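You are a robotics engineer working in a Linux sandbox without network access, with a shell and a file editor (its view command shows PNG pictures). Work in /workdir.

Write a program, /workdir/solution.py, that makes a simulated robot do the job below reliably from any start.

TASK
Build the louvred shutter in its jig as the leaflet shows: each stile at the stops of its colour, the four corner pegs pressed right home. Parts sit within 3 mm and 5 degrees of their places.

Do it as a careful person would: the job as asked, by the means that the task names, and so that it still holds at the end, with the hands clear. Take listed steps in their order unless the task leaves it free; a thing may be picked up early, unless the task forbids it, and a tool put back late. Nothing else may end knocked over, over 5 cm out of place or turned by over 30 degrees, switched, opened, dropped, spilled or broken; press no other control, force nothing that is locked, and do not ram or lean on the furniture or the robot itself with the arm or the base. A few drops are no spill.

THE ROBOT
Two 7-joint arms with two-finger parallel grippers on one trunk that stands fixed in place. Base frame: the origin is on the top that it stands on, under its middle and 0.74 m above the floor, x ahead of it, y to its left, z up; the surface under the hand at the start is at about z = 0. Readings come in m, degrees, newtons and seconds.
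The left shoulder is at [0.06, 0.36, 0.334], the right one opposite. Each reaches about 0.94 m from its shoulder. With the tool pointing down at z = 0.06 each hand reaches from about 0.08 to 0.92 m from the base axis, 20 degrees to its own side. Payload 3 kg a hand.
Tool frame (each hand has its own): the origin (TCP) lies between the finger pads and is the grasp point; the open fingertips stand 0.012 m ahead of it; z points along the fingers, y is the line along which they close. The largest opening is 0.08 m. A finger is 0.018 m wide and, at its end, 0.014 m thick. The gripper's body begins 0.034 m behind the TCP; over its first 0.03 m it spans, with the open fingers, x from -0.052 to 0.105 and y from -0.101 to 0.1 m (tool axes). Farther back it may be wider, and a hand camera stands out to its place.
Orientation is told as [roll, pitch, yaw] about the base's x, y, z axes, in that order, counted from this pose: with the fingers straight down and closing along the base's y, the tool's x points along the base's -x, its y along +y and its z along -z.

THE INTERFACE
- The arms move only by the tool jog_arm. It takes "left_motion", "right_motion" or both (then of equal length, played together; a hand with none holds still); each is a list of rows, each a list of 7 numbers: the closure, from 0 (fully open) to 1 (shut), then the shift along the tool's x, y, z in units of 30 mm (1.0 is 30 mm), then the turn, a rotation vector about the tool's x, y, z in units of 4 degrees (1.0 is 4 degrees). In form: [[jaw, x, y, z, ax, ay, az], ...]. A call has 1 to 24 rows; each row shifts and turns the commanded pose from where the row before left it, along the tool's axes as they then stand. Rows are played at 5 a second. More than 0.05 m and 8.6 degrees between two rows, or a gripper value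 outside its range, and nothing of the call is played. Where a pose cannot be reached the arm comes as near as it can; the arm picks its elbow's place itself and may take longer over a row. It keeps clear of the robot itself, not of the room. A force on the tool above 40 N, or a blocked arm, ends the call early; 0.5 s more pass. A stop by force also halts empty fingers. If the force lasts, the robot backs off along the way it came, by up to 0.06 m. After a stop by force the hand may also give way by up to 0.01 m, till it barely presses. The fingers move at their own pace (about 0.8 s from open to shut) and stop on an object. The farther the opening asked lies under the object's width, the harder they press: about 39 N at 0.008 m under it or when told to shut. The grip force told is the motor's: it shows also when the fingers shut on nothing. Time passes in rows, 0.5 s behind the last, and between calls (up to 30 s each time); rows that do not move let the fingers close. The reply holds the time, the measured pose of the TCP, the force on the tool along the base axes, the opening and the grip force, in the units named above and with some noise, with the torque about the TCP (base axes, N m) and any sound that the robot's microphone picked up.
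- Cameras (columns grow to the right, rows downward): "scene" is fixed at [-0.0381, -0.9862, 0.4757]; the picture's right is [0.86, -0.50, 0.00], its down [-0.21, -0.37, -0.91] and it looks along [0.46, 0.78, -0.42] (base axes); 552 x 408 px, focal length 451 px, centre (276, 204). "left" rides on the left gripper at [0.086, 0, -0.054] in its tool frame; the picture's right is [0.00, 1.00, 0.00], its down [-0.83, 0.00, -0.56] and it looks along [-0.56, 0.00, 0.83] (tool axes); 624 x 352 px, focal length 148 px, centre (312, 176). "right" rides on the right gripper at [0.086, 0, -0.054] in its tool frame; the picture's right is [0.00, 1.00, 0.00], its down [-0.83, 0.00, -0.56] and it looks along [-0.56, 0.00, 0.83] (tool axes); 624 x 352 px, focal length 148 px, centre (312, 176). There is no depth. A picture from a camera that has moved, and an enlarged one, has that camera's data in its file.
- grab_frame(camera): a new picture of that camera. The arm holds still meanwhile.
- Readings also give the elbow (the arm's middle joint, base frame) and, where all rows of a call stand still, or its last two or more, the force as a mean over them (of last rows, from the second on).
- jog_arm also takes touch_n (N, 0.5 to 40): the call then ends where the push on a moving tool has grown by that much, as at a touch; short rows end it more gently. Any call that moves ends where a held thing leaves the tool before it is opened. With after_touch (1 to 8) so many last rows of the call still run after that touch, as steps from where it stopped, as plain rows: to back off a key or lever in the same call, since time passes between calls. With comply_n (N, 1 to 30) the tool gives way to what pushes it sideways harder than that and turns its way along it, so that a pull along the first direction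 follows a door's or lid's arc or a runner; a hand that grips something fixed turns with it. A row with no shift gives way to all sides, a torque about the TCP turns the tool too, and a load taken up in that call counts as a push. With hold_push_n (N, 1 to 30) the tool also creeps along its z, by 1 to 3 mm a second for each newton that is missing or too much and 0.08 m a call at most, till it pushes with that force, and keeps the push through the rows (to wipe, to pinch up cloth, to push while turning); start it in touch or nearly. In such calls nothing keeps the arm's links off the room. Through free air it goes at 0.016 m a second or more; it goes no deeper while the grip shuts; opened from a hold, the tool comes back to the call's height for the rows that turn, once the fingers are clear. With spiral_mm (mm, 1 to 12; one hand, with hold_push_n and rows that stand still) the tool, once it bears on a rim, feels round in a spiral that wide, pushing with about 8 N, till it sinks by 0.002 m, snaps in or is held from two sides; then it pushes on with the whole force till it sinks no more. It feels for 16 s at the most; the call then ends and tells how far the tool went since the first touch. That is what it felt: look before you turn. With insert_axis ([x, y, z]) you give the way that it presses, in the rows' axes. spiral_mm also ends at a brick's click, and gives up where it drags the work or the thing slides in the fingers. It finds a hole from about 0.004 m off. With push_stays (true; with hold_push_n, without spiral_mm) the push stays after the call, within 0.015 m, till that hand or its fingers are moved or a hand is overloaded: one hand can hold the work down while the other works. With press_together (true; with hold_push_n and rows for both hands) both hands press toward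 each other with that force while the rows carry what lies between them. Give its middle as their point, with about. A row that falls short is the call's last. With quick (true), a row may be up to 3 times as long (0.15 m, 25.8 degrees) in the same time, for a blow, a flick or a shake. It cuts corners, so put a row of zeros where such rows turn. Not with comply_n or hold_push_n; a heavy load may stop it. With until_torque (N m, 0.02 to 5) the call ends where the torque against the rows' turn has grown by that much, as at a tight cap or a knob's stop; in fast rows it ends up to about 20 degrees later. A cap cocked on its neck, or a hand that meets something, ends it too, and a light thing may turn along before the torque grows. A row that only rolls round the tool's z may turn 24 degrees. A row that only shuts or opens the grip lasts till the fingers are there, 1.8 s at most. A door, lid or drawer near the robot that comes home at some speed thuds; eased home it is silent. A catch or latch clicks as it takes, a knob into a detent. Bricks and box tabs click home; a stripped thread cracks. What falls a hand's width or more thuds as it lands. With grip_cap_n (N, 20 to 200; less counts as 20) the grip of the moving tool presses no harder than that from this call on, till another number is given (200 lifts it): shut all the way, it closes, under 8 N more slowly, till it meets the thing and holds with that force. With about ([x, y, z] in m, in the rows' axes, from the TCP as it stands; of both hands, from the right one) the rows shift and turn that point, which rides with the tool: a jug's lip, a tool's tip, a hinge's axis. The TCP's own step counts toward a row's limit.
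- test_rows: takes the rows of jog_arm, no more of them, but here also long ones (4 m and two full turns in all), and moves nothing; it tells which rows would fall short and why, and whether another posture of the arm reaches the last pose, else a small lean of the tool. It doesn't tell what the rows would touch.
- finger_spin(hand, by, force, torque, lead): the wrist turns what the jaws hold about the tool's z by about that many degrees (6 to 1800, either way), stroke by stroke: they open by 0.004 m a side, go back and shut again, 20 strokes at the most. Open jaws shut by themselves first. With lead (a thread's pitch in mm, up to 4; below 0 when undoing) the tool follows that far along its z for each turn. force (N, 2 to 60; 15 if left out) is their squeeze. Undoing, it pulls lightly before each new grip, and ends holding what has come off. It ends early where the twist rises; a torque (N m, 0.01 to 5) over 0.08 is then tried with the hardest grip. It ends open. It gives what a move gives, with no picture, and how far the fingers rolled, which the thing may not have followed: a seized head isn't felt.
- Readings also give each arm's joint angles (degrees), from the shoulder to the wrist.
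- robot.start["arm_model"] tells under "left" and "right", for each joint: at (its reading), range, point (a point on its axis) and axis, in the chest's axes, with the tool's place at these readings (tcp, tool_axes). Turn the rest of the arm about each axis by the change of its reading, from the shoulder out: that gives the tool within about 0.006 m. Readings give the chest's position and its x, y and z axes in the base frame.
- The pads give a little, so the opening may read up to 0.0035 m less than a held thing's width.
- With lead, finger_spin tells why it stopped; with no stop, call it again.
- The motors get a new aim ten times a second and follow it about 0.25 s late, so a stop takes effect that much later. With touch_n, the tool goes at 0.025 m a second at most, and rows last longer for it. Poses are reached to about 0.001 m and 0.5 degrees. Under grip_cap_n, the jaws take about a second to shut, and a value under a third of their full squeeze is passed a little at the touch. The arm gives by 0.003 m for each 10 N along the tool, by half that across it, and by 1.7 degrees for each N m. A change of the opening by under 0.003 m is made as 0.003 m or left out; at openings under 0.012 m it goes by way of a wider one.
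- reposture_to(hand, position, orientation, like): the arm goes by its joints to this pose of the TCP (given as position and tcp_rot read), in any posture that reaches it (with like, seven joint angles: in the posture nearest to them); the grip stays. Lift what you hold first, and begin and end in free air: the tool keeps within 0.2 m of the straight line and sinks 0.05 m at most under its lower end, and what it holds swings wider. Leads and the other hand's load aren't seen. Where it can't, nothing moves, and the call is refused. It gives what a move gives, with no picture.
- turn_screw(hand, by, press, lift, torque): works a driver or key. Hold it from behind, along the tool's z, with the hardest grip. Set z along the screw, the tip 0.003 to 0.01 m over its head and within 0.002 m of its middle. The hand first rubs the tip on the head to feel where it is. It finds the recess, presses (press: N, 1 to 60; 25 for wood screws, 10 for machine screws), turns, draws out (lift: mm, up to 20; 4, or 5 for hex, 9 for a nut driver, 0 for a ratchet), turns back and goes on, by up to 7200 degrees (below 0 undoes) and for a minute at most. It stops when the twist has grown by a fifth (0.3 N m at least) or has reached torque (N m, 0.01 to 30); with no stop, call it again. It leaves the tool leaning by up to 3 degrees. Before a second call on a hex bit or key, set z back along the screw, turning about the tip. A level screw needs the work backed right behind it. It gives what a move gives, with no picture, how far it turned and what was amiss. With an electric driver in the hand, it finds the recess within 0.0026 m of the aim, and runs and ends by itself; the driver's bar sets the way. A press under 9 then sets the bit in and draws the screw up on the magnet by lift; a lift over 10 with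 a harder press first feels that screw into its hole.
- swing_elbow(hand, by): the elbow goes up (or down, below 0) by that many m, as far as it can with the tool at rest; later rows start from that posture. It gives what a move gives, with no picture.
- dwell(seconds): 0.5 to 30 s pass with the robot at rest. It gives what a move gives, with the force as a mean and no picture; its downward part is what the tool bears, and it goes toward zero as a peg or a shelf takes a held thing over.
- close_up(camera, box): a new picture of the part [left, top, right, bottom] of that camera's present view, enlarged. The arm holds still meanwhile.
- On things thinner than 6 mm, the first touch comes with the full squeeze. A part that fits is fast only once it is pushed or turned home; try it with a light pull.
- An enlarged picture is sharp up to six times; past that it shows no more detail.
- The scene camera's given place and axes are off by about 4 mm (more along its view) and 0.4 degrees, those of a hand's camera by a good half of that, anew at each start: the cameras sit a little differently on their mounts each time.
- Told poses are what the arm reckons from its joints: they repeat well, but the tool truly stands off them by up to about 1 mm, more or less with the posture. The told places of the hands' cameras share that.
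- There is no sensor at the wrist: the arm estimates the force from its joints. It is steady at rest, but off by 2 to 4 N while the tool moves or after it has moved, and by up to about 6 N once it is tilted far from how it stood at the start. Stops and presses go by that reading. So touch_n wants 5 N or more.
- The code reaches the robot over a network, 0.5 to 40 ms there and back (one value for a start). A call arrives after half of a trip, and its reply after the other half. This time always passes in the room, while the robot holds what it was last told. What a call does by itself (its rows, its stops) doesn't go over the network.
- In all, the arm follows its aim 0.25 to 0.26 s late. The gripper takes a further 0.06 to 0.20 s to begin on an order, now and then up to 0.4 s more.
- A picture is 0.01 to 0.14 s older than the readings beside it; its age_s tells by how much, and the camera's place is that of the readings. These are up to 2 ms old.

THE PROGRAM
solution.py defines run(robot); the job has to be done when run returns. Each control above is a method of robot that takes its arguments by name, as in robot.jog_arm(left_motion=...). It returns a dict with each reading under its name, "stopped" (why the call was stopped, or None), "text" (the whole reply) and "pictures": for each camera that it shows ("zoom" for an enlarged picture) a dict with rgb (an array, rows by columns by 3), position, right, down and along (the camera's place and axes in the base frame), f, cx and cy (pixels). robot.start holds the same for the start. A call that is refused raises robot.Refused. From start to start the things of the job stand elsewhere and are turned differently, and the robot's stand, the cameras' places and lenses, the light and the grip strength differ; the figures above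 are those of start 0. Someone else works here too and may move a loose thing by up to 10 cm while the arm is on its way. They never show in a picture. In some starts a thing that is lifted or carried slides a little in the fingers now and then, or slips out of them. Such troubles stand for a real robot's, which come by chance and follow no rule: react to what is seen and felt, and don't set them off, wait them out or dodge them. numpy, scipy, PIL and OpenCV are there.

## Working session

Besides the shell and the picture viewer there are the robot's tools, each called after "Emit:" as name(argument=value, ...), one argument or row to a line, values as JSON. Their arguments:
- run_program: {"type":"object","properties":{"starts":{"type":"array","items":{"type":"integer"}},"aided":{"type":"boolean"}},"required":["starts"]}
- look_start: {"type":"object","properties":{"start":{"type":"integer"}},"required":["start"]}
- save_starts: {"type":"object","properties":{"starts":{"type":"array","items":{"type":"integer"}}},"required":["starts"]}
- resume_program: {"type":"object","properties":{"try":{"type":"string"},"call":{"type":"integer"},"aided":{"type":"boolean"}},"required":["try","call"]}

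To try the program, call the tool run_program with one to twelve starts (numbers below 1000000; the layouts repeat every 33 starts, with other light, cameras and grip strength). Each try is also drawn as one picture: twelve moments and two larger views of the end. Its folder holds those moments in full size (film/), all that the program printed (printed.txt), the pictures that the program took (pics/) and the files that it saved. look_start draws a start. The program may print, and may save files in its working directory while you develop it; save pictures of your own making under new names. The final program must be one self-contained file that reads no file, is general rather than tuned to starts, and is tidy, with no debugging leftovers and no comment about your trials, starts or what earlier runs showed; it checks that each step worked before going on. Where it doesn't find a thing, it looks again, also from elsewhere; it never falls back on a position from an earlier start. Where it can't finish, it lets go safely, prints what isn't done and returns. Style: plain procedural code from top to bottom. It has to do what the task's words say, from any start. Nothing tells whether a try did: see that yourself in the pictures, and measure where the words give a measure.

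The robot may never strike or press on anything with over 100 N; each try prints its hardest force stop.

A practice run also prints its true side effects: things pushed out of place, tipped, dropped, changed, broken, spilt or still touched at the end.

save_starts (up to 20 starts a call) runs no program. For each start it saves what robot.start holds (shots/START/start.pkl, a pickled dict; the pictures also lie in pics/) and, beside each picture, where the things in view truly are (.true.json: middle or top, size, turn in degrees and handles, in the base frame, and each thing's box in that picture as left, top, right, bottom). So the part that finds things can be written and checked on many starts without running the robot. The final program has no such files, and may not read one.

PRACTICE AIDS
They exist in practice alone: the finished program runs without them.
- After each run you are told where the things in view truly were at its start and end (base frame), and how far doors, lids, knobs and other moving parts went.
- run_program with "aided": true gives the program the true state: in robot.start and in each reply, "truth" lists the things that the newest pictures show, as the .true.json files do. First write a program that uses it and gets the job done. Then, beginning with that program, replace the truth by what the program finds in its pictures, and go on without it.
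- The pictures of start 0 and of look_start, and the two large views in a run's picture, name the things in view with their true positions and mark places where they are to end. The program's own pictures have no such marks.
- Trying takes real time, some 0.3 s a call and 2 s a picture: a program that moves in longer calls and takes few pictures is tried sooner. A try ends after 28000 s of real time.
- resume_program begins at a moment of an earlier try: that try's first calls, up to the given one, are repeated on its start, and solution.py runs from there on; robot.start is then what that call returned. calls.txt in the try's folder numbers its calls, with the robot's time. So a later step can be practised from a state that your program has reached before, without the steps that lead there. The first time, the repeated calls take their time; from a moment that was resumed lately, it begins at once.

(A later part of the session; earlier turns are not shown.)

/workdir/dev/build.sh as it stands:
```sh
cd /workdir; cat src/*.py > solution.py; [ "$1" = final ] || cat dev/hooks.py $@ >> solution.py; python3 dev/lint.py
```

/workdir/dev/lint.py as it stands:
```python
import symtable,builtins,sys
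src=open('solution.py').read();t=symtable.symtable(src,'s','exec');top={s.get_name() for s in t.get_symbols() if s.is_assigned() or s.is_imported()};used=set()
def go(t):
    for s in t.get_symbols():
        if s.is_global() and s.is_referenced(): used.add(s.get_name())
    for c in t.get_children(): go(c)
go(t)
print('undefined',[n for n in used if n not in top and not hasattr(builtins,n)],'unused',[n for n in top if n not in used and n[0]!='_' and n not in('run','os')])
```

```bash
cd /workdir && sh dev/build.sh && awk 'length>120' solution.py | head; ls; diff -r src src_v8 | head -150
```

```text
undefined [] unused []
def _six(T): return '[' + ' '.join('%.1f' % v for v in np.r_[T[:3, 3] * 1000, Rotation.from_matrix(T[:3, :3]).as_euler('xyz', degrees=True)]) + ']'
                if not l.startswith(('left', 'right', 'chest', 'time_s', 'taken', 'stopped in', 'truth', 'hardest press', 'stops so far')) and 'times; it has' not in l: _P('TEXT', l[:200])
for _n in 'pick place unwind sits put_down choose_grip survey find_jig find_leaflet calibrate recover install inspect search press_peg spot_fallen dip_in touch_off slide comb fish_out'.split():
    if len(poses) > 3 or r or sys._getframe(1).f_code.co_name == 'touch_off': _P('play', hand[0], len(poses), _six(poses[-1] @ DOWN), 'err', _d(poses[-1], tool_pose(hand)), 'F', NOW[hand + '_force'], 'o %.1f' % (NOW[hand + '_opening'] * 1000), o or '', (r or '').replace('the force on the tool changed by as much as was asked','TOUCH').split(';')[0][:90], 'q%s' % np.round(NOW[hand + '_joint angles']).astype(int) if len(poses) > 14 and not o else '')
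    _VIEWS[v['id']] = dict(v, image=cv2.imencode('.jpg', v['image'].clip(0, 255).astype(np.uint8), [1, 95])[1], parts=[dict(p) for p in PARTS], truth=NOW.get('truth')); return v
    if r[0]: _FITS.append(([v['id'] for v in views], kind, None, None, reaches, [np.float32(s) for s in surroundings()], r[0]['pose']))
    _FITS.append(([v['id'] for v in views], name, guess, spread, reaches, [np.float32(s) for s in solids], r[0])); return r
    _P('SIDE', 'v%d' % _N[0] if _N[0] in _VIEWS and _N[0] > n else 'none', _six(inverse(p) @ part['pose'] @ middle_of('slat')))
        pickle.dump(dict(views=_VIEWS, fits=_FITS, state={n: globals()[n] for n in 'LENS MOUNT GAIN SHOULDER JIG PARTS FIXED RACKS HOMES'.split()}), open('log.pkl', 'wb'))
dev
pics
runs
shots
solution.py
src
src_v2
src_v3
src_v4
src_v5
src_v6
src_v7
src_v8
start0
v
diff -r src/20_models.py src_v8/20_models.py
135,136c135
<     probes = [("white", weight, 0.0, x0, x1, -0.2, 0.2)
<               for weight, x0, x1 in ((1.0, 0.002, 0.014), (-1.0, -0.014, -0.002), (-2.0, -0.08, -0.002))]
---
>     probes = [("white", 2.0, 0.0, 0.002, 0.014, -0.2, 0.2), ("white", -2.0, 0.0, -0.014, -0.002, -0.2, 0.2)]
diff -r src/50_planning.py src_v8/50_planning.py
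62c62
<     """Whether the arm takes this pose with its elbow up: not folded, stretched, twisted or close to the other one."""
---
>     """Whether the arm takes this pose with its elbow up: not folded, stretched, twisted or across the trunk."""
69,70c69
<             and (across < 0.25 or -inward[0] > 0.23 * across)
<             and np.hypot(*(pose[:2, 3] - SHOULDER[OTHER[hand]][:2])) > 0.22)
---
>             and (across < 0.25 or -inward[0] > 0.23 * across))
93,96c92
<     """Take the hand, and the part that it carries, to the goal by a free way. Gives why it failed, or None.
< 
<     A long part is raised first, so that its far end clears the jig even when it hangs aslant in the fingers.
<     """
---
>     """Take the hand, and the part that it carries, to the goal by a free way. Gives why it failed, or None."""
98d93
<     rises = (None, 0, 0.03, 0.08, 0.16)
100,103c95
<         hull = apply(load["held"], MODELS[load["kind"]]["hull"])
<         points, step, lever = np.vstack([points, hull]), 0.025, np.linalg.norm(hull, axis=1).max()
<         if lever > 0.16:
<             rises = np.add(rises[1:], 0.2 * (lever - 0.17))
---
>         points, step = np.vstack([points, apply(load["held"], MODELS[load["kind"]]["hull"])]), 0.025
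108c100
<     for manner in itertools.product(windows, rises, (0, 0.04, -0.05, 0.08, -0.11), windows):
---
>     for manner in itertools.product(windows, (None, 0, 0.03, 0.08, 0.16), (0, 0.04, -0.05, 0.08, -0.11), windows):
diff -r src/60_finding.py src_v8/60_finding.py
19,21c19
<     """The pose of the leaflet's stand, which the hands have to keep clear of, once pictures from two places agree."""
<     model, views, solids = MODELS["leaflet"], [], placed(MODELS["jig"]["solids"], jig)
<     for aside in (0.0, 0.13, -0.1, 0.25):
---
>     for aside in (0.0, 0.15, -0.15):
23,26c21,24
<             views.append(picture(robot, "left"))
<             for pose, score in scan(views, model, (0.3, 0.8, -0.4, 0.4), range(-30, 31, 2), 0.003, 1):
<                 pose, backing = fit(views, model, pose, ON_TOP, (0.014, 0.008, 0.004, 0.003), solids)
<                 if len(views) > 1 and score > 0.5 and backing > 0.6:
---
>             views = [picture(robot, "left")]
>             for pose, score in scan(views, MODELS["leaflet"], (0.3, 0.8, -0.4, 0.4), range(-30, 31, 2), 0.003, 1):
>                 pose, _ = fit(views, MODELS["leaflet"], pose, ON_TOP, (0.008, 0.004, 0.003), surroundings())
>                 if score > 0.4:
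247,249c245,246
<     if leaflet is None:
<         return "the leaflet's stand wasn't found"
<     FIXED.extend(placed(MODELS["leaflet"]["solids"], leaflet))
---
>     if leaflet is not None:
>         FIXED.extend(placed(MODELS["leaflet"]["solids"], leaflet))
diff -r src/70_job.py src_v8/70_job.py
213c213
<     for again in range(5):
---
>     for _ in range(5):
220,221d219
<         if again and room_for(goal @ inverse(part["held"]), SPAN[hand], (0, 0, 1), surroundings(part)) < 0:
<             return False
```

```bash
cd /workdir && sed -n 55,135p src/50_planning.py; cp -r src src_v9
```

```text
def from_polar(hand, place):
    radius, bearing, z, yaw = place[:4]
    x, y = SHOULDER[hand][:2] + radius * np.array([np.cos(np.radians(bearing)), np.sin(np.radians(bearing))])
    return twist([x, y, z, 0, 0, np.radians(yaw)]) @ twist(np.r_[0, 0, 0, place[4:]]) @ DOWN


def reachable(hand, pose):
    """Whether the arm takes this pose with its elbow up: not folded, stretched, twisted or close to the other one."""
    inward = SHOULDER[hand] - apply(pose, (0, 0, -0.207))
    toward = inward * (1, 1, 0) - pose[:3, 2] * (pose[:2, 2] @ inward[:2])
    stretch = np.linalg.norm(inward - 0.088 * toward / np.linalg.norm(toward))
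    _, bearing, _, yaw = polar(hand, pose)[:4]
    across = inward[1] * SIDE[hand]
    return (0.224 < stretch < 0.69 and abs(yaw - bearing + 45 * SIDE[hand]) < 152
            and (across < 0.25 or -inward[0] > 0.23 * across)
            and np.hypot(*(pose[:2, 3] - SHOULDER[OTHER[hand]][:2])) > 0.22)


def route(hand, start, goal, step, swing, rise, bulge, window):
    """A way round the shoulder: raised, bulged outward, swinging and turning within windows of its length."""
    first, last = polar(hand, start), polar(hand, goal)
    shares = np.linspace(0, 1, 61)
    places = first + shares[:, None] * (last - first)
    places[:, 3:] = first[3:] + ramp(shares, *window)[:, None] * (last - first)[3:]
    places[:, 1] = first[1] + ramp(shares, *swing) * (last - first)[1]
    places[:, 0] += bulge * np.sin(np.pi * shares)
    if rise is not None:
        places[:, 2] = max(first[2], last[2]) + rise
        places = np.vstack([first, places, last])
    change = np.diff(places, axis=0)
    distance = np.linalg.norm(change[:, :3] * [1, np.radians(places[:, 0].max()), 1], axis=1)
    angle = np.hypot(change[:, 3], np.degrees(np.linalg.norm(change[:, 4:], axis=1)))
    rows = np.r_[0, np.cumsum(np.maximum(distance / step, angle / (190 * step)) + 1e-9)]
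    return [from_polar(hand, [np.interp(share * rows[-1], rows, column) for column in places.T])
            for share in eased(rows[-1])]


def travel(robot, hand, goal, load=None, tries=2):
    """Take the hand, and the part that it carries, to the goal by a free way. Gives why it failed, or None.

    A long part is raised first, so that its far end clears the jig even when it hangs aslant in the fingers.
    """
    points, step = hand_points(max(JAWS[hand], NOW[hand + "_opening"])), 0.04
    rises = (None, 0, 0.03, 0.08, 0.16)
    if load:
        hull = apply(load["held"], MODELS[load["kind"]]["hull"])
        points, step, lever = np.vstack([points, hull]), 0.025, np.linalg.norm(hull, axis=1).max()
        if lever > 0.16:
            rises = np.add(rises[1:], 0.2 * (lever - 0.17))
    solids = surroundings(load) + hand_solids(tool_pose(OTHER[hand]), NOW[OTHER[hand] + "_opening"])
    wanted = min([0.012] + [clearance(apply(pose, points), solids) - 0.001 for pose in (AIM[hand], goal)])
    best, room = None, min(0.002, wanted)
    windows = ((0, 1), (0, 0.6), (0.4, 1))
    for manner in itertools.product(windows, rises, (0, 0.04, -0.05, 0.08, -0.11), windows):
        poses = route(hand, AIM[hand], goal, step, *manner)
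        gap = clearance(np.vstack([apply(pose, points) for pose in poses]), solids)
        if gap >= room and all(reachable(hand, pose) for pose in poses[2:-2]):
            best, room = poses, gap
            if gap >= wanted:
                break
    if best is None:
        return "no free way"
    stopped = play(robot, hand, best + [goal] * 2)
    return travel(robot, hand, goal, load, tries - 1) if stopped == FELL_SHORT and tries > 1 else stopped


def unwind(robot, hand, load=None):
    """Bring the arm back to its easy posture, in free air, once it has wound itself up."""
    upper_arm, forearm = np.abs(NOW[hand + "_joint angles"])[[2, 4]]
    place = [0.4, 0.36 * SIDE[hand], 0.2]
    if upper_arm < 30 and forearm < 120:
        return
    if travel(robot, hand, pointing(place, 0, 15), load) in (None, FELL_SHORT) and AIM[hand][2, 3] > 0.17:
        with contextlib.suppress(robot.Refused):
            note(robot.reposture_to(hand=hand, position=place, orientation=[0, 15, 0], like=[0, -15, 0, 155, 0, 56, 0]))
        AIM[hand] = tool_pose(hand)


def park(robot, hand):
    goal = pointing((0.42, 0.52 * SIDE[hand], 0.32), 0, 15)
    if apart(AIM[hand], goal)[0] > 0.02:
```

Emit:
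run_program(
  starts=[85,104,105,106,107,109,110,111,112,113,114,118],
)

```text
start 85: the program ran to its end; ended at 1033 s after 611 calls; force stops 2, the hardest at 40 N; side effects: none; picture: runs/044_start85/film.png
truly, at the start (base frame, m): front shutter stile middle [0.378, 0.339, 0.018], turned 1.0 degrees; cover strip middle [0.303, 0.425, 0.005], turned 1.0 degrees; shutter rail middle [0.433, -0.309, 0.023], turned -1.0 degrees; back shutter stile middle [0.282, 0.25, 0.018], turned -2.0 degrees; cover strip middle [0.441, 0.543, 0.005], turned 22.0 degrees; shutter rail middle [0.694, -0.347, 0.023], turned 160.0 degrees; louvre slat middle [0.29, -0.213, 0.023], turned -90.0 degrees; louvre slat middle [0.29, -0.247, 0.023], turned -90.0 degrees; louvre slat middle [0.29, -0.281, 0.023], turned -90.0 degrees; louvre slat middle [0.29, -0.315, 0.023], turned -90.0 degrees; louvre slat middle [0.29, -0.349, 0.023], turned -90.0 degrees; louvre slat middle [0.29, -0.383, 0.023], turned -90.0 degrees; louvre slat middle [0.29, -0.417, 0.023], turned -90.0 degrees; corner peg middle [0.267, -0.485, 0.034], turned -90.0 degrees; corner peg middle [0.309, -0.485, 0.034], turned -90.0 degrees; corner peg middle [0.351, -0.485, 0.034], turned -90.0 degrees
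truly, at the end (base frame, m): front shutter stile middle [0.238, 0.03, 0.03], turned -90.0 degrees; cover strip middle [0.432, 0.03, 0.052], turned 90.0 degrees; shutter rail middle [0.335, 0.18, 0.035], turned 90.0 degrees; back shutter stile middle [0.432, 0.03, 0.03], turned -90.0 degrees; cover strip middle [0.239, 0.03, 0.052], turned -90.0 degrees; shutter rail middle [0.335, -0.12, 0.035], turned -90.0 degrees; louvre slat middle [0.334, 0.132, 0.032], turned -90.0 degrees; louvre slat middle [0.334, 0.1, 0.032], turned -90.0 degrees; louvre slat middle [0.335, 0.068, 0.032], turned -90.0 degrees; louvre slat middle [0.334, 0.036, 0.032], turned -90.0 degrees; louvre slat middle [0.335, 0.004, 0.032], turned -90.0 degrees; louvre slat middle [0.335, -0.028, 0.032], turned -90.0 degrees; louvre slat middle [0.334, -0.06, 0.032], turned -90.0 degrees; corner peg middle [0.238, -0.12, 0.044], turned 0.0 degrees; corner peg middle [0.432, 0.18, 0.045], turned 0.0 degrees; corner peg middle [0.433, -0.12, 0.045], turned -30.0 degrees
The shutter is built.

start 104: the program ran to its end; ended at 1306 s after 806 calls; force stops 1, the hardest at 44 N; side effects: none; picture: runs/044_start104/film.png
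truly, at the start (base frame, m): front shutter stile middle [0.37, 0.345, 0.018], turned 0.0 degrees; cover strip middle [0.474, 0.467, 0.005], turned -1.0 degrees; shutter rail middle [0.432, -0.28, 0.023], turned 7.0 degrees; back shutter stile middle [0.346, 0.252, 0.018], turned 3.0 degrees; cover strip middle [0.207, 0.56, 0.005], turned 170.0 degrees; shutter rail middle [0.551, -0.287, 0.023], turned -3.0 degrees; louvre slat middle [0.29, -0.213, 0.023], turned -90.0 degrees; louvre slat middle [0.29, -0.247, 0.023], turned -90.0 degrees; louvre slat middle [0.29, -0.281, 0.023], turned -90.0 degrees; louvre slat middle [0.29, -0.315, 0.023], turned -90.0 degrees; louvre slat middle [0.29, -0.349, 0.023], turned -90.0 degrees; louvre slat middle [0.29, -0.383, 0.023], turned -90.0 degrees; louvre slat middle [0.29, -0.417, 0.023], turned -90.0 degrees; corner peg middle [0.267, -0.485, 0.034], turned -90.0 degrees; corner peg middle [0.309, -0.485, 0.034], turned -90.0 degrees; corner peg middle [0.351, -0.485, 0.034], turned -90.0 degrees
truly, at the end (base frame, m): front shutter stile middle [0.238, 0.03, 0.03], turned -90.0 degrees; cover strip middle [0.432, 0.03, 0.052], turned -90.0 degrees; shutter rail middle [0.335, 0.18, 0.035], turned 90.0 degrees; back shutter stile middle [0.432, 0.03, 0.03], turned -90.0 degrees; cover strip middle [0.238, 0.03, 0.052], turned 90.0 degrees; shutter rail middle [0.335, -0.12, 0.035], turned -90.0 degrees; louvre slat middle [0.335, 0.132, 0.032], turned -90.0 degrees; louvre slat middle [0.335, 0.1, 0.032], turned -90.0 degrees; louvre slat middle [0.335, 0.068, 0.032], turned -90.0 degrees; louvre slat middle [0.335, 0.036, 0.032], turned -90.0 degrees; louvre slat middle [0.335, 0.004, 0.032], turned -90.0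 degrees; louvre slat middle [0.335, -0.028, 0.032], turned -90.0 degrees; louvre slat middle [0.335, -0.06, 0.032], turned -90.0 degrees; corner peg middle [0.238, -0.12, 0.044], turned 1.0 degrees; corner peg middle [0.433, 0.181, 0.045], turned 1.0 degrees; corner peg middle [0.432, -0.119, 0.045], turned -29.0 degrees
The shutter is built.

start 105: the program ran to its end; ended at 1038 s after 627 calls; force stops 2, the hardest at 52 N; side effects: none; picture: runs/044_start105/film.png
truly, at the start (base frame, m): front shutter stile middle [0.438, 0.335, 0.018], turned -3.0 degrees; cover strip middle [0.49, 0.434, 0.005], turned 3.0 degrees; shutter rail middle [0.524, -0.453, 0.023], turned -11.0 degrees; back shutter stile middle [0.331, 0.253, 0.018], turned 4.0 degrees; shutter rail middle [0.532, -0.241, 0.023], turned -107.0 degrees; louvre slat middle [0.29, -0.213, 0.023], turned -90.0 degrees; louvre slat middle [0.29, -0.247, 0.023], turned -90.0 degrees; louvre slat middle [0.29, -0.281, 0.023], turned -90.0 degrees; louvre slat middle [0.29, -0.315, 0.023], turned -90.0 degrees; louvre slat middle [0.29, -0.349, 0.023], turned -90.0 degrees; louvre slat middle [0.29, -0.383, 0.023], turned -90.0 degrees; louvre slat middle [0.29, -0.417, 0.023], turned -90.0 degrees; corner peg middle [0.267, -0.485, 0.034], turned -90.0 degrees; corner peg middle [0.309, -0.485, 0.034], turned -90.0 degrees; corner peg middle [0.351, -0.485, 0.034], turned -90.0 degrees; corner peg middle [0.393, -0.485, 0.034], turned -90.0 degrees
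truly, at the end (base frame, m): front shutter stile middle [0.238, 0.03, 0.03], turned -90.0 degrees; cover strip middle [0.432, 0.03, 0.052], turned -90.0 degrees; shutter rail middle [0.335, -0.12, 0.035], turned -90.0 degrees; back shutter stile middle [0.432, 0.03, 0.03], turned -90.0 degrees; cover strip middle [0.238, 0.03, 0.052], turned 90.0 degrees; shutter rail middle [0.335, 0.18, 0.035], turned 90.0 degrees; louvre slat middle [0.335, 0.132, 0.032], turned -90.0 degrees; louvre slat middle [0.335, 0.1, 0.032], turned -90.0 degrees; louvre slat middle [0.335, 0.068, 0.032], turned -90.0 degrees; louvre slat middle [0.335, 0.036, 0.032], turned -90.0 degrees; louvre slat middle [0.336, 0.004, 0.032], turned -90.0 degrees; louvre slat middle [0.336, -0.028, 0.032], turned -90.0 degrees; louvre slat middle [0.335, -0.06, 0.032], turned -90.0 degrees; corner peg middle [0.238, -0.12, 0.045], turned 2.0 degrees; corner peg middle [0.433, 0.181, 0.045], turned 0.0 degrees; corner peg middle [0.433, -0.119, 0.045], turned -28.0 degrees
The shutter is built.

start 106: the program ran to its end; ended at 1003 s after 596 calls; force stops 0; side effects: none; picture: runs/044_start106/film.png
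truly, at the start (base frame, m): front shutter stile middle [0.437, 0.349, 0.018], turned 0.0 degrees; cover strip middle [0.351, 0.412, 0.005], turned 0.0 degrees; shutter rail middle [0.454, -0.34, 0.023], turned 3.0 degrees; back shutter stile middle [0.334, 0.264, 0.018], turned 2.0 degrees; cover strip middle [0.284, 0.5, 0.005], turned 1.0 degrees; shutter rail middle [0.595, -0.334, 0.023], turned -29.0 degrees; louvre slat middle [0.29, -0.213, 0.023], turned -90.0 degrees; louvre slat middle [0.29, -0.247, 0.023], turned -90.0 degrees; louvre slat middle [0.29, -0.281, 0.023], turned -90.0 degrees; louvre slat middle [0.29, -0.315, 0.023], turned -90.0 degrees; louvre slat middle [0.29, -0.349, 0.023], turned -90.0 degrees; louvre slat middle [0.29, -0.383, 0.023], turned -90.0 degrees; louvre slat middle [0.29, -0.417, 0.023], turned -90.0 degrees; corner peg middle [0.267, -0.485, 0.034], turned -90.0 degrees; corner peg middle [0.309, -0.485, 0.034], turned -90.0 degrees; corner peg middle [0.351, -0.485, 0.034], turned -90.0 degrees
truly, at the end (base frame, m): front shutter stile middle [0.238, 0.03, 0.03], turned -90.0 degrees; cover strip middle [0.432, 0.03, 0.052], turned -90.0 degrees; shutter rail middle [0.335, 0.18, 0.035], turned 90.0 degrees; back shutter stile middle [0.432, 0.03, 0.03], turned -90.0 degrees; cover strip middle [0.239, 0.03, 0.052], turned -90.0 degrees; shutter rail middle [0.335, -0.12, 0.035], turned -90.0 degrees; louvre slat middle [0.335, 0.132, 0.032], turned -90.0 degrees; louvre slat middle [0.336, 0.1, 0.032], turned -90.0 degrees; louvre slat middle [0.335, 0.068, 0.032], turned -90.0 degrees; louvre slat middle [0.335, 0.036, 0.032], turned -90.0 degrees; louvre slat middle [0.335, 0.004, 0.032], turned -90.0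 degrees; louvre slat middle [0.335, -0.028, 0.032], turned -90.0 degrees; louvre slat middle [0.335, -0.06, 0.032], turned -90.0 degrees; corner peg middle [0.238, -0.12, 0.045], turned 0.0 degrees; corner peg middle [0.432, 0.18, 0.045], turned 3.0 degrees; corner peg middle [0.432, -0.12, 0.045], turned -30.0 degrees
The shutter is built.

start 107: the program ran to its end; ended at 1321 s after 754 calls; force stops 0; side effects: none; picture: runs/044_start107/film.png
truly, at the start (base frame, m): front shutter stile middle [0.316, 0.348, 0.018], turned -1.0 degrees; cover strip middle [0.415, 0.411, 0.005], turned 0.0 degrees; shutter rail middle [0.453, -0.309, 0.023], turned -5.0 degrees; back shutter stile middle [0.324, 0.259, 0.018], turned 4.0 degrees; cover strip middle [0.387, 0.495, 0.005], turned 172.0 degrees; shutter rail middle [0.569, -0.295, 0.023], turned -157.0 degrees; louvre slat middle [0.29, -0.213, 0.023], turned -90.0 degrees; louvre slat middle [0.29, -0.247, 0.023], turned -90.0 degrees; louvre slat middle [0.29, -0.281, 0.023], turned -90.0 degrees; louvre slat middle [0.29, -0.315, 0.023], turned -90.0 degrees; louvre slat middle [0.29, -0.349, 0.023], turned -90.0 degrees; louvre slat middle [0.29, -0.383, 0.023], turned -90.0 degrees; louvre slat middle [0.29, -0.417, 0.023], turned -90.0 degrees; corner peg middle [0.267, -0.485, 0.034], turned -90.0 degrees; corner peg middle [0.309, -0.485, 0.034], turned -90.0 degrees; corner peg middle [0.351, -0.485, 0.034], turned -90.0 degrees
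truly, at the end (base frame, m): front shutter stile middle [0.238, 0.03, 0.03], turned -90.0 degrees; cover strip middle [0.432, 0.03, 0.052], turned -90.0 degrees; shutter rail middle [0.335, 0.18, 0.035], turned 90.0 degrees; back shutter stile middle [0.432, 0.03, 0.03], turned -90.0 degrees; cover strip middle [0.239, 0.03, 0.052], turned 90.0 degrees; shutter rail middle [0.335, -0.12, 0.035], turned 90.0 degrees; louvre slat middle [0.335, 0.132, 0.032], turned -90.0 degrees; louvre slat middle [0.335, 0.1, 0.032], turned -90.0 degrees; louvre slat middle [0.336, 0.068, 0.032], turned -90.0 degrees; louvre slat middle [0.336, 0.036, 0.032], turned -90.0 degrees; louvre slat middle [0.334, 0.004, 0.032], turned -90.0 degrees; louvre slat middle [0.336, -0.028, 0.032], turned -90.0 degrees; louvre slat middle [0.336, -0.06, 0.032], turned -90.0 degrees; corner peg middle [0.432, -0.119, 0.045], turned -31.0 degrees; corner peg middle [0.432, 0.18, 0.045], turned -2.0 degrees; corner peg middle [0.239, -0.12, 0.045], turned 135.0 degrees
The shutter is built.

start 109: the program ran to its end; ended at 1103 s after 661 calls; force stops 1, the hardest at 40 N; side effects: none; picture: runs/044_start109/film.png
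truly, at the start (base frame, m): front shutter stile middle [0.342, 0.354, 0.018], turned 1.0 degrees; cover strip middle [0.397, 0.413, 0.005], turned -1.0 degrees; shutter rail middle [0.487, -0.282, 0.023], turned 0.0 degrees; back shutter stile middle [0.47, 0.279, 0.018], turned 0.0 degrees; cover strip middle [0.278, 0.511, 0.005], turned 13.0 degrees; shutter rail middle [0.391, -0.581, 0.023], turned 105.0 degrees; louvre slat middle [0.29, -0.213, 0.023], turned -90.0 degrees; louvre slat middle [0.29, -0.247, 0.023], turned -90.0 degrees; louvre slat middle [0.29, -0.281, 0.023], turned -90.0 degrees; louvre slat middle [0.29, -0.315, 0.023], turned -90.0 degrees; louvre slat middle [0.29, -0.349, 0.023], turned -90.0 degrees; louvre slat middle [0.29, -0.383, 0.023], turned -90.0 degrees; louvre slat middle [0.29, -0.417, 0.023], turned -90.0 degrees; corner peg middle [0.267, -0.485, 0.034], turned -90.0 degrees; corner peg middle [0.309, -0.485, 0.034], turned -90.0 degrees; corner peg middle [0.351, -0.485, 0.034], turned -90.0 degrees
truly, at the end (base frame, m): front shutter stile middle [0.238, 0.03, 0.03], turned -90.0 degrees; cover strip middle [0.432, 0.03, 0.052], turned -90.0 degrees; shutter rail middle [0.335, 0.18, 0.035], turned 90.0 degrees; back shutter stile middle [0.432, 0.03, 0.03], turned -90.0 degrees; cover strip middle [0.238, 0.03, 0.052], turned -90.0 degrees; shutter rail middle [0.335, -0.12, 0.035], turned 90.0 degrees; louvre slat middle [0.335, 0.132, 0.032], turned -90.0 degrees; louvre slat middle [0.335, 0.1, 0.032], turned -90.0 degrees; louvre slat middle [0.334, 0.068, 0.032], turned -90.0 degrees; louvre slat middle [0.335, 0.036, 0.032], turned -90.0 degrees; louvre slat middle [0.335, 0.004, 0.032], turned -90.0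 degrees; louvre slat middle [0.335, -0.028, 0.032], turned -90.0 degrees; louvre slat middle [0.335, -0.06, 0.032], turned -90.0 degrees; corner peg middle [0.255, -0.364, 0.004], turned 4.0 degrees; corner peg middle [0.432, 0.18, 0.045], turned -40.0 degrees; corner peg middle [0.432, -0.12, 0.044], turned -34.0 degrees
Not done: a peg couldn't be brought into its seat. Still to go in: peg

start 110: the program ran to its end; ended at 1035 s after 603 calls; force stops 1, the hardest at 49 N; side effects: none; picture: runs/044_start110/film.png
truly, at the start (base frame, m): front shutter stile middle [0.363, 0.376, 0.018], turned 0.0 degrees; cover strip middle [0.483, 0.436, 0.005], turned -2.0 degrees; shutter rail middle [0.435, -0.33, 0.023], turned 1.0 degrees; back shutter stile middle [0.402, 0.291, 0.018], turned 9.0 degrees; cover strip middle [0.402, 0.577, 0.005], turned 173.0 degrees; shutter rail middle [0.6, -0.309, 0.023], turned -68.0 degrees; louvre slat middle [0.29, -0.213, 0.023], turned -90.0 degrees; louvre slat middle [0.29, -0.247, 0.023], turned -90.0 degrees; louvre slat middle [0.29, -0.281, 0.023], turned -90.0 degrees; louvre slat middle [0.29, -0.315, 0.023], turned -90.0 degrees; louvre slat middle [0.29, -0.349, 0.023], turned -90.0 degrees; louvre slat middle [0.29, -0.383, 0.023], turned -90.0 degrees; louvre slat middle [0.29, -0.417, 0.023], turned -90.0 degrees; corner peg middle [0.267, -0.485, 0.034], turned -90.0 degrees; corner peg middle [0.309, -0.485, 0.034], turned -90.0 degrees; corner peg middle [0.351, -0.485, 0.034], turned -90.0 degrees
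truly, at the end (base frame, m): front shutter stile middle [0.238, 0.03, 0.03], turned -90.0 degrees; cover strip middle [0.432, 0.03, 0.052], turned -90.0 degrees; shutter rail middle [0.335, 0.18, 0.035], turned 90.0 degrees; back shutter stile middle [0.432, 0.03, 0.03], turned -90.0 degrees; cover strip middle [0.238, 0.03, 0.052], turned 90.0 degrees; shutter rail middle [0.335, -0.12, 0.035], turned -90.0 degrees; louvre slat middle [0.335, 0.132, 0.032], turned -90.0 degrees; louvre slat middle [0.335, 0.1, 0.032], turned -90.0 degrees; louvre slat middle [0.335, 0.068, 0.032], turned -90.0 degrees; louvre slat middle [0.336, 0.036, 0.032], turned -90.0 degrees; louvre slat middle [0.336, 0.004, 0.032], turned -90.0 degrees; louvre slat middle [0.334, -0.028, 0.032], turned -90.0 degrees; louvre slat middle [0.335, -0.06, 0.032], turned -90.0 degrees; corner peg middle [0.238, -0.119, 0.045], turned 1.0 degrees; corner peg middle [0.432, 0.18, 0.045], turned -1.0 degrees; corner peg middle [0.432, -0.12, 0.044], turned -29.0 degrees
The shutter is built.

start 111: the program ran to its end; ended at 1188 s after 692 calls; force stops 1, the hardest at 45 N; side effects: none; picture: runs/044_start111/film.png
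truly, at the start (base frame, m): front shutter stile middle [0.385, 0.347, 0.018], turned -3.0 degrees; cover strip middle [0.37, 0.415, 0.005], turned 0.0 degrees; shutter rail middle [0.459, -0.325, 0.023], turned -1.0 degrees; back shutter stile middle [0.357, 0.276, 0.018], turned 3.0 degrees; cover strip middle [0.321, 0.497, 0.005], turned 2.0 degrees; shutter rail middle [0.575, -0.291, 0.023], turned -27.0 degrees; louvre slat middle [0.29, -0.213, 0.023], turned -90.0 degrees; louvre slat middle [0.29, -0.247, 0.023], turned -90.0 degrees; louvre slat middle [0.29, -0.281, 0.023], turned -90.0 degrees; louvre slat middle [0.29, -0.315, 0.023], turned -90.0 degrees; louvre slat middle [0.29, -0.349, 0.023], turned -90.0 degrees; louvre slat middle [0.29, -0.383, 0.023], turned -90.0 degrees; louvre slat middle [0.29, -0.417, 0.023], turned -90.0 degrees; corner peg middle [0.267, -0.485, 0.034], turned -90.0 degrees; corner peg middle [0.309, -0.485, 0.034], turned -90.0 degrees; corner peg middle [0.351, -0.485, 0.034], turned -90.0 degrees
truly, at the end (base frame, m): front shutter stile middle [0.238, 0.03, 0.03], turned -90.0 degrees; cover strip middle [0.432, 0.03, 0.052], turned -90.0 degrees; shutter rail middle [0.335, 0.18, 0.035], turned 90.0 degrees; back shutter stile middle [0.432, 0.03, 0.03], turned -90.0 degrees; cover strip middle [0.238, 0.03, 0.052], turned -90.0 degrees; shutter rail middle [0.335, -0.12, 0.035], turned -90.0 degrees; louvre slat middle [0.334, 0.132, 0.032], turned -90.0 degrees; louvre slat middle [0.334, 0.1, 0.032], turned -90.0 degrees; louvre slat middle [0.334, 0.068, 0.032], turned -90.0 degrees; louvre slat middle [0.335, 0.036, 0.032], turned -90.0 degrees; louvre slat middle [0.334, 0.004, 0.032], turned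 -90.0 degrees; louvre slat middle [0.335, -0.028, 0.032], turned -90.0 degrees; louvre slat middle [0.336, -0.06, 0.032], turned -90.0 degrees; corner peg middle [0.238, -0.12, 0.045], turned 21.0 degrees; corner peg middle [0.432, 0.18, 0.045], turned 0.0 degrees; corner peg middle [0.432, -0.12, 0.045], turned -29.0 degrees
The shutter is built.

start 112: the program ran to its end; ended at 1042 s after 611 calls; force stops 2, the hardest at 58 N; side effects: none; picture: runs/044_start112/film.png
truly, at the start (base frame, m): front shutter stile middle [0.334, 0.337, 0.018], turned 0.0 degrees; cover strip middle [0.403, 0.455, 0.005], turned -2.0 degrees; shutter rail middle [0.518, -0.219, 0.023], turned 76.0 degrees; back shutter stile middle [0.303, 0.249, 0.018], turned 4.0 degrees; cover strip middle [0.413, 0.547, 0.005], turned -11.0 degrees; shutter rail middle [0.533, -0.464, 0.023], turned -157.0 degrees; louvre slat middle [0.29, -0.213, 0.023], turned -90.0 degrees; louvre slat middle [0.29, -0.247, 0.023], turned -90.0 degrees; louvre slat middle [0.29, -0.281, 0.023], turned -90.0 degrees; louvre slat middle [0.29, -0.315, 0.023], turned -90.0 degrees; louvre slat middle [0.29, -0.349, 0.023], turned -90.0 degrees; louvre slat middle [0.29, -0.383, 0.023], turned -90.0 degrees; louvre slat middle [0.29, -0.417, 0.023], turned -90.0 degrees; corner peg middle [0.267, -0.485, 0.034], turned -90.0 degrees; corner peg middle [0.309, -0.485, 0.034], turned -90.0 degrees; corner peg middle [0.351, -0.485, 0.034], turned -90.0 degrees
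truly, at the end (base frame, m): front shutter stile middle [0.238, 0.03, 0.03], turned -90.0 degrees; cover strip middle [0.432, 0.03, 0.052], turned -90.0 degrees; shutter rail middle [0.335, 0.18, 0.035], turned -90.0 degrees; back shutter stile middle [0.432, 0.03, 0.03], turned -90.0 degrees; cover strip middle [0.239, 0.03, 0.052], turned -90.0 degrees; shutter rail middle [0.335, -0.12, 0.035], turned -90.0 degrees; louvre slat middle [0.336, 0.132, 0.032], turned -90.0 degrees; louvre slat middle [0.335, 0.1, 0.032], turned -90.0 degrees; louvre slat middle [0.335, 0.068, 0.032], turned -90.0 degrees; louvre slat middle [0.335, 0.036, 0.032], turned -90.0 degrees; louvre slat middle [0.335, 0.004, 0.032], turned -90.0 degrees; louvre slat middle [0.335, -0.028, 0.032], turned -90.0 degrees; louvre slat middle [0.335, -0.06, 0.032], turned -90.0 degrees; corner peg middle [0.239, -0.119, 0.045], turned 2.0 degrees; corner peg middle [0.433, 0.181, 0.045], turned -1.0 degrees; corner peg middle [0.432, -0.119, 0.045], turned -30.0 degrees
The shutter is built.

start 113: the program ran to its end; ended at 1004 s after 587 calls; force stops 0; side effects: none; picture: runs/044_start113/film.png
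truly, at the start (base frame, m): front shutter stile middle [0.37, 0.345, 0.018], turned -175.0 degrees; cover strip middle [0.331, 0.421, 0.005], turned -2.0 degrees; shutter rail middle [0.436, -0.339, 0.023], turned -4.0 degrees; back shutter stile middle [0.33, 0.259, 0.018], turned 6.0 degrees; cover strip middle [0.325, 0.499, 0.005], turned -180.0 degrees; shutter rail middle [0.551, -0.337, 0.023], turned -20.0 degrees; louvre slat middle [0.29, -0.213, 0.023], turned -90.0 degrees; louvre slat middle [0.29, -0.247, 0.023], turned -90.0 degrees; louvre slat middle [0.29, -0.281, 0.023], turned -90.0 degrees; louvre slat middle [0.29, -0.315, 0.023], turned -90.0 degrees; louvre slat middle [0.29, -0.349, 0.023], turned -90.0 degrees; louvre slat middle [0.29, -0.383, 0.023], turned -90.0 degrees; louvre slat middle [0.29, -0.417, 0.023], turned -90.0 degrees; corner peg middle [0.267, -0.485, 0.034], turned -90.0 degrees; corner peg middle [0.309, -0.485, 0.034], turned -90.0 degrees; corner peg middle [0.351, -0.485, 0.034], turned -90.0 degrees
truly, at the end (base frame, m): front shutter stile middle [0.238, 0.03, 0.03], turned -90.0 degrees; cover strip middle [0.432, 0.03, 0.052], turned -90.0 degrees; shutter rail middle [0.335, 0.18, 0.035], turned 90.0 degrees; back shutter stile middle [0.432, 0.03, 0.03], turned -90.0 degrees; cover strip middle [0.239, 0.03, 0.052], turned 90.0 degrees; shutter rail middle [0.335, -0.12, 0.035], turned -90.0 degrees; louvre slat middle [0.335, 0.132, 0.032], turned -90.0 degrees; louvre slat middle [0.335, 0.1, 0.032], turned -90.0 degrees; louvre slat middle [0.335, 0.068, 0.032], turned -90.0 degrees; louvre slat middle [0.335, 0.036, 0.032], turned -90.0 degrees; louvre slat middle [0.335, 0.004, 0.032], turned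 -90.0 degrees; louvre slat middle [0.335, -0.028, 0.032], turned -90.0 degrees; louvre slat middle [0.336, -0.06, 0.032], turned -90.0 degrees; corner peg middle [0.238, -0.12, 0.044], turned 6.0 degrees; corner peg middle [0.432, 0.18, 0.045], turned -3.0 degrees; corner peg middle [0.432, -0.12, 0.045], turned -29.0 degrees
The shutter is built.

start 114: the program ran to its end; ended at 1062 s after 628 calls; force stops 0; side effects: none; picture: runs/044_start114/film.png
truly, at the start (base frame, m): front shutter stile middle [0.405, 0.34, 0.018], turned 1.0 degrees; cover strip middle [0.384, 0.43, 0.005], turned -1.0 degrees; shutter rail middle [0.424, -0.328, 0.023], turned -4.0 degrees; back shutter stile middle [0.37, 0.258, 0.018], turned 2.0 degrees; cover strip middle [0.417, 0.553, 0.005], turned -18.0 degrees; shutter rail middle [0.505, -0.202, 0.023], turned -173.0 degrees; louvre slat middle [0.29, -0.213, 0.023], turned -90.0 degrees; louvre slat middle [0.29, -0.247, 0.023], turned -90.0 degrees; louvre slat middle [0.29, -0.281, 0.023], turned -90.0 degrees; louvre slat middle [0.29, -0.315, 0.023], turned -90.0 degrees; louvre slat middle [0.29, -0.349, 0.023], turned -90.0 degrees; louvre slat middle [0.29, -0.383, 0.023], turned -90.0 degrees; louvre slat middle [0.29, -0.417, 0.023], turned -90.0 degrees; corner peg middle [0.351, -0.485, 0.034], turned -90.0 degrees; corner peg middle [0.393, -0.485, 0.034], turned -90.0 degrees; shutter leaflet middle [0.653, 0.041, 0.133], turned -90.0 degrees
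truly, at the end (base frame, m): front shutter stile middle [0.238, 0.03, 0.03], turned -90.0 degrees; cover strip middle [0.432, 0.03, 0.052], turned -90.0 degrees; shutter rail middle [0.335, -0.12, 0.035], turned -90.0 degrees; back shutter stile middle [0.432, 0.03, 0.03], turned -90.0 degrees; cover strip middle [0.238, 0.03, 0.052], turned -90.0 degrees; shutter rail middle [0.335, 0.18, 0.035], turned -90.0 degrees; louvre slat middle [0.335, 0.132, 0.032], turned -90.0 degrees; louvre slat middle [0.335, 0.1, 0.032], turned -90.0 degrees; louvre slat middle [0.335, 0.068, 0.032], turned -90.0 degrees; louvre slat middle [0.335, 0.036, 0.032], turned -90.0 degrees; louvre slat middle [0.336, 0.004, 0.032], turned -90.0 degrees; louvre slat middle [0.334, -0.028, 0.032], turned -90.0 degrees; louvre slat middle [0.335, -0.06, 0.032], turned -90.0 degrees; corner peg middle [0.238, -0.119, 0.045], turned 1.0 degrees; corner peg middle [0.432, 0.18, 0.045], turned -2.0 degrees; corner peg middle [0.432, -0.12, 0.045], turned -29.0 degrees
The shutter is built.

start 118: the program ran to its end; ended at 1378 s after 753 calls; force stops 0; side effects: none; picture: runs/044_start118/film.png
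truly, at the start (base frame, m): front shutter stile middle [0.378, 0.339, 0.018], turned 1.0 degrees; cover strip middle [0.303, 0.425, 0.005], turned 1.0 degrees; shutter rail middle [0.433, -0.309, 0.023], turned -1.0 degrees; back shutter stile middle [0.282, 0.25, 0.018], turned -2.0 degrees; cover strip middle [0.441, 0.543, 0.005], turned 22.0 degrees; shutter rail middle [0.694, -0.347, 0.023], turned 160.0 degrees; louvre slat middle [0.29, -0.213, 0.023], turned -90.0 degrees; louvre slat middle [0.29, -0.247, 0.023], turned -90.0 degrees; louvre slat middle [0.29, -0.281, 0.023], turned -90.0 degrees; louvre slat middle [0.29, -0.315, 0.023], turned -90.0 degrees; louvre slat middle [0.29, -0.349, 0.023], turned -90.0 degrees; louvre slat middle [0.29, -0.383, 0.023], turned -90.0 degrees; louvre slat middle [0.29, -0.417, 0.023], turned -90.0 degrees; corner peg middle [0.267, -0.485, 0.034], turned -90.0 degrees; corner peg middle [0.309, -0.485, 0.034], turned -90.0 degrees; corner peg middle [0.351, -0.485, 0.034], turned -90.0 degrees
truly, at the end (base frame, m): front shutter stile middle [0.238, 0.03, 0.03], turned -90.0 degrees; cover strip middle [0.432, 0.03, 0.052], turned -90.0 degrees; shutter rail middle [0.335, 0.18, 0.035], turned 90.0 degrees; back shutter stile middle [0.432, 0.03, 0.03], turned -90.0 degrees; cover strip middle [0.239, 0.03, 0.052], turned -90.0 degrees; shutter rail middle [0.335, -0.12, 0.035], turned -90.0 degrees; louvre slat middle [0.335, 0.131, 0.032], turned -90.0 degrees; louvre slat middle [0.335, 0.099, 0.032], turned -90.0 degrees; louvre slat middle [0.336, 0.067, 0.032], turned -90.0 degrees; louvre slat middle [0.336, 0.035, 0.032], turned -90.0 degrees; louvre slat middle [0.335, 0.003, 0.032], turned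 -90.0 degrees; louvre slat middle [0.335, -0.029, 0.032], turned -90.0 degrees; louvre slat middle [0.334, -0.061, 0.032], turned -90.0 degrees; corner peg middle [0.238, -0.12, 0.045], turned 0.0 degrees; corner peg middle [0.432, 0.18, 0.045], turned -79.0 degrees; corner peg middle [0.432, -0.12, 0.045], turned -30.0 degrees
The shutter is built.
```

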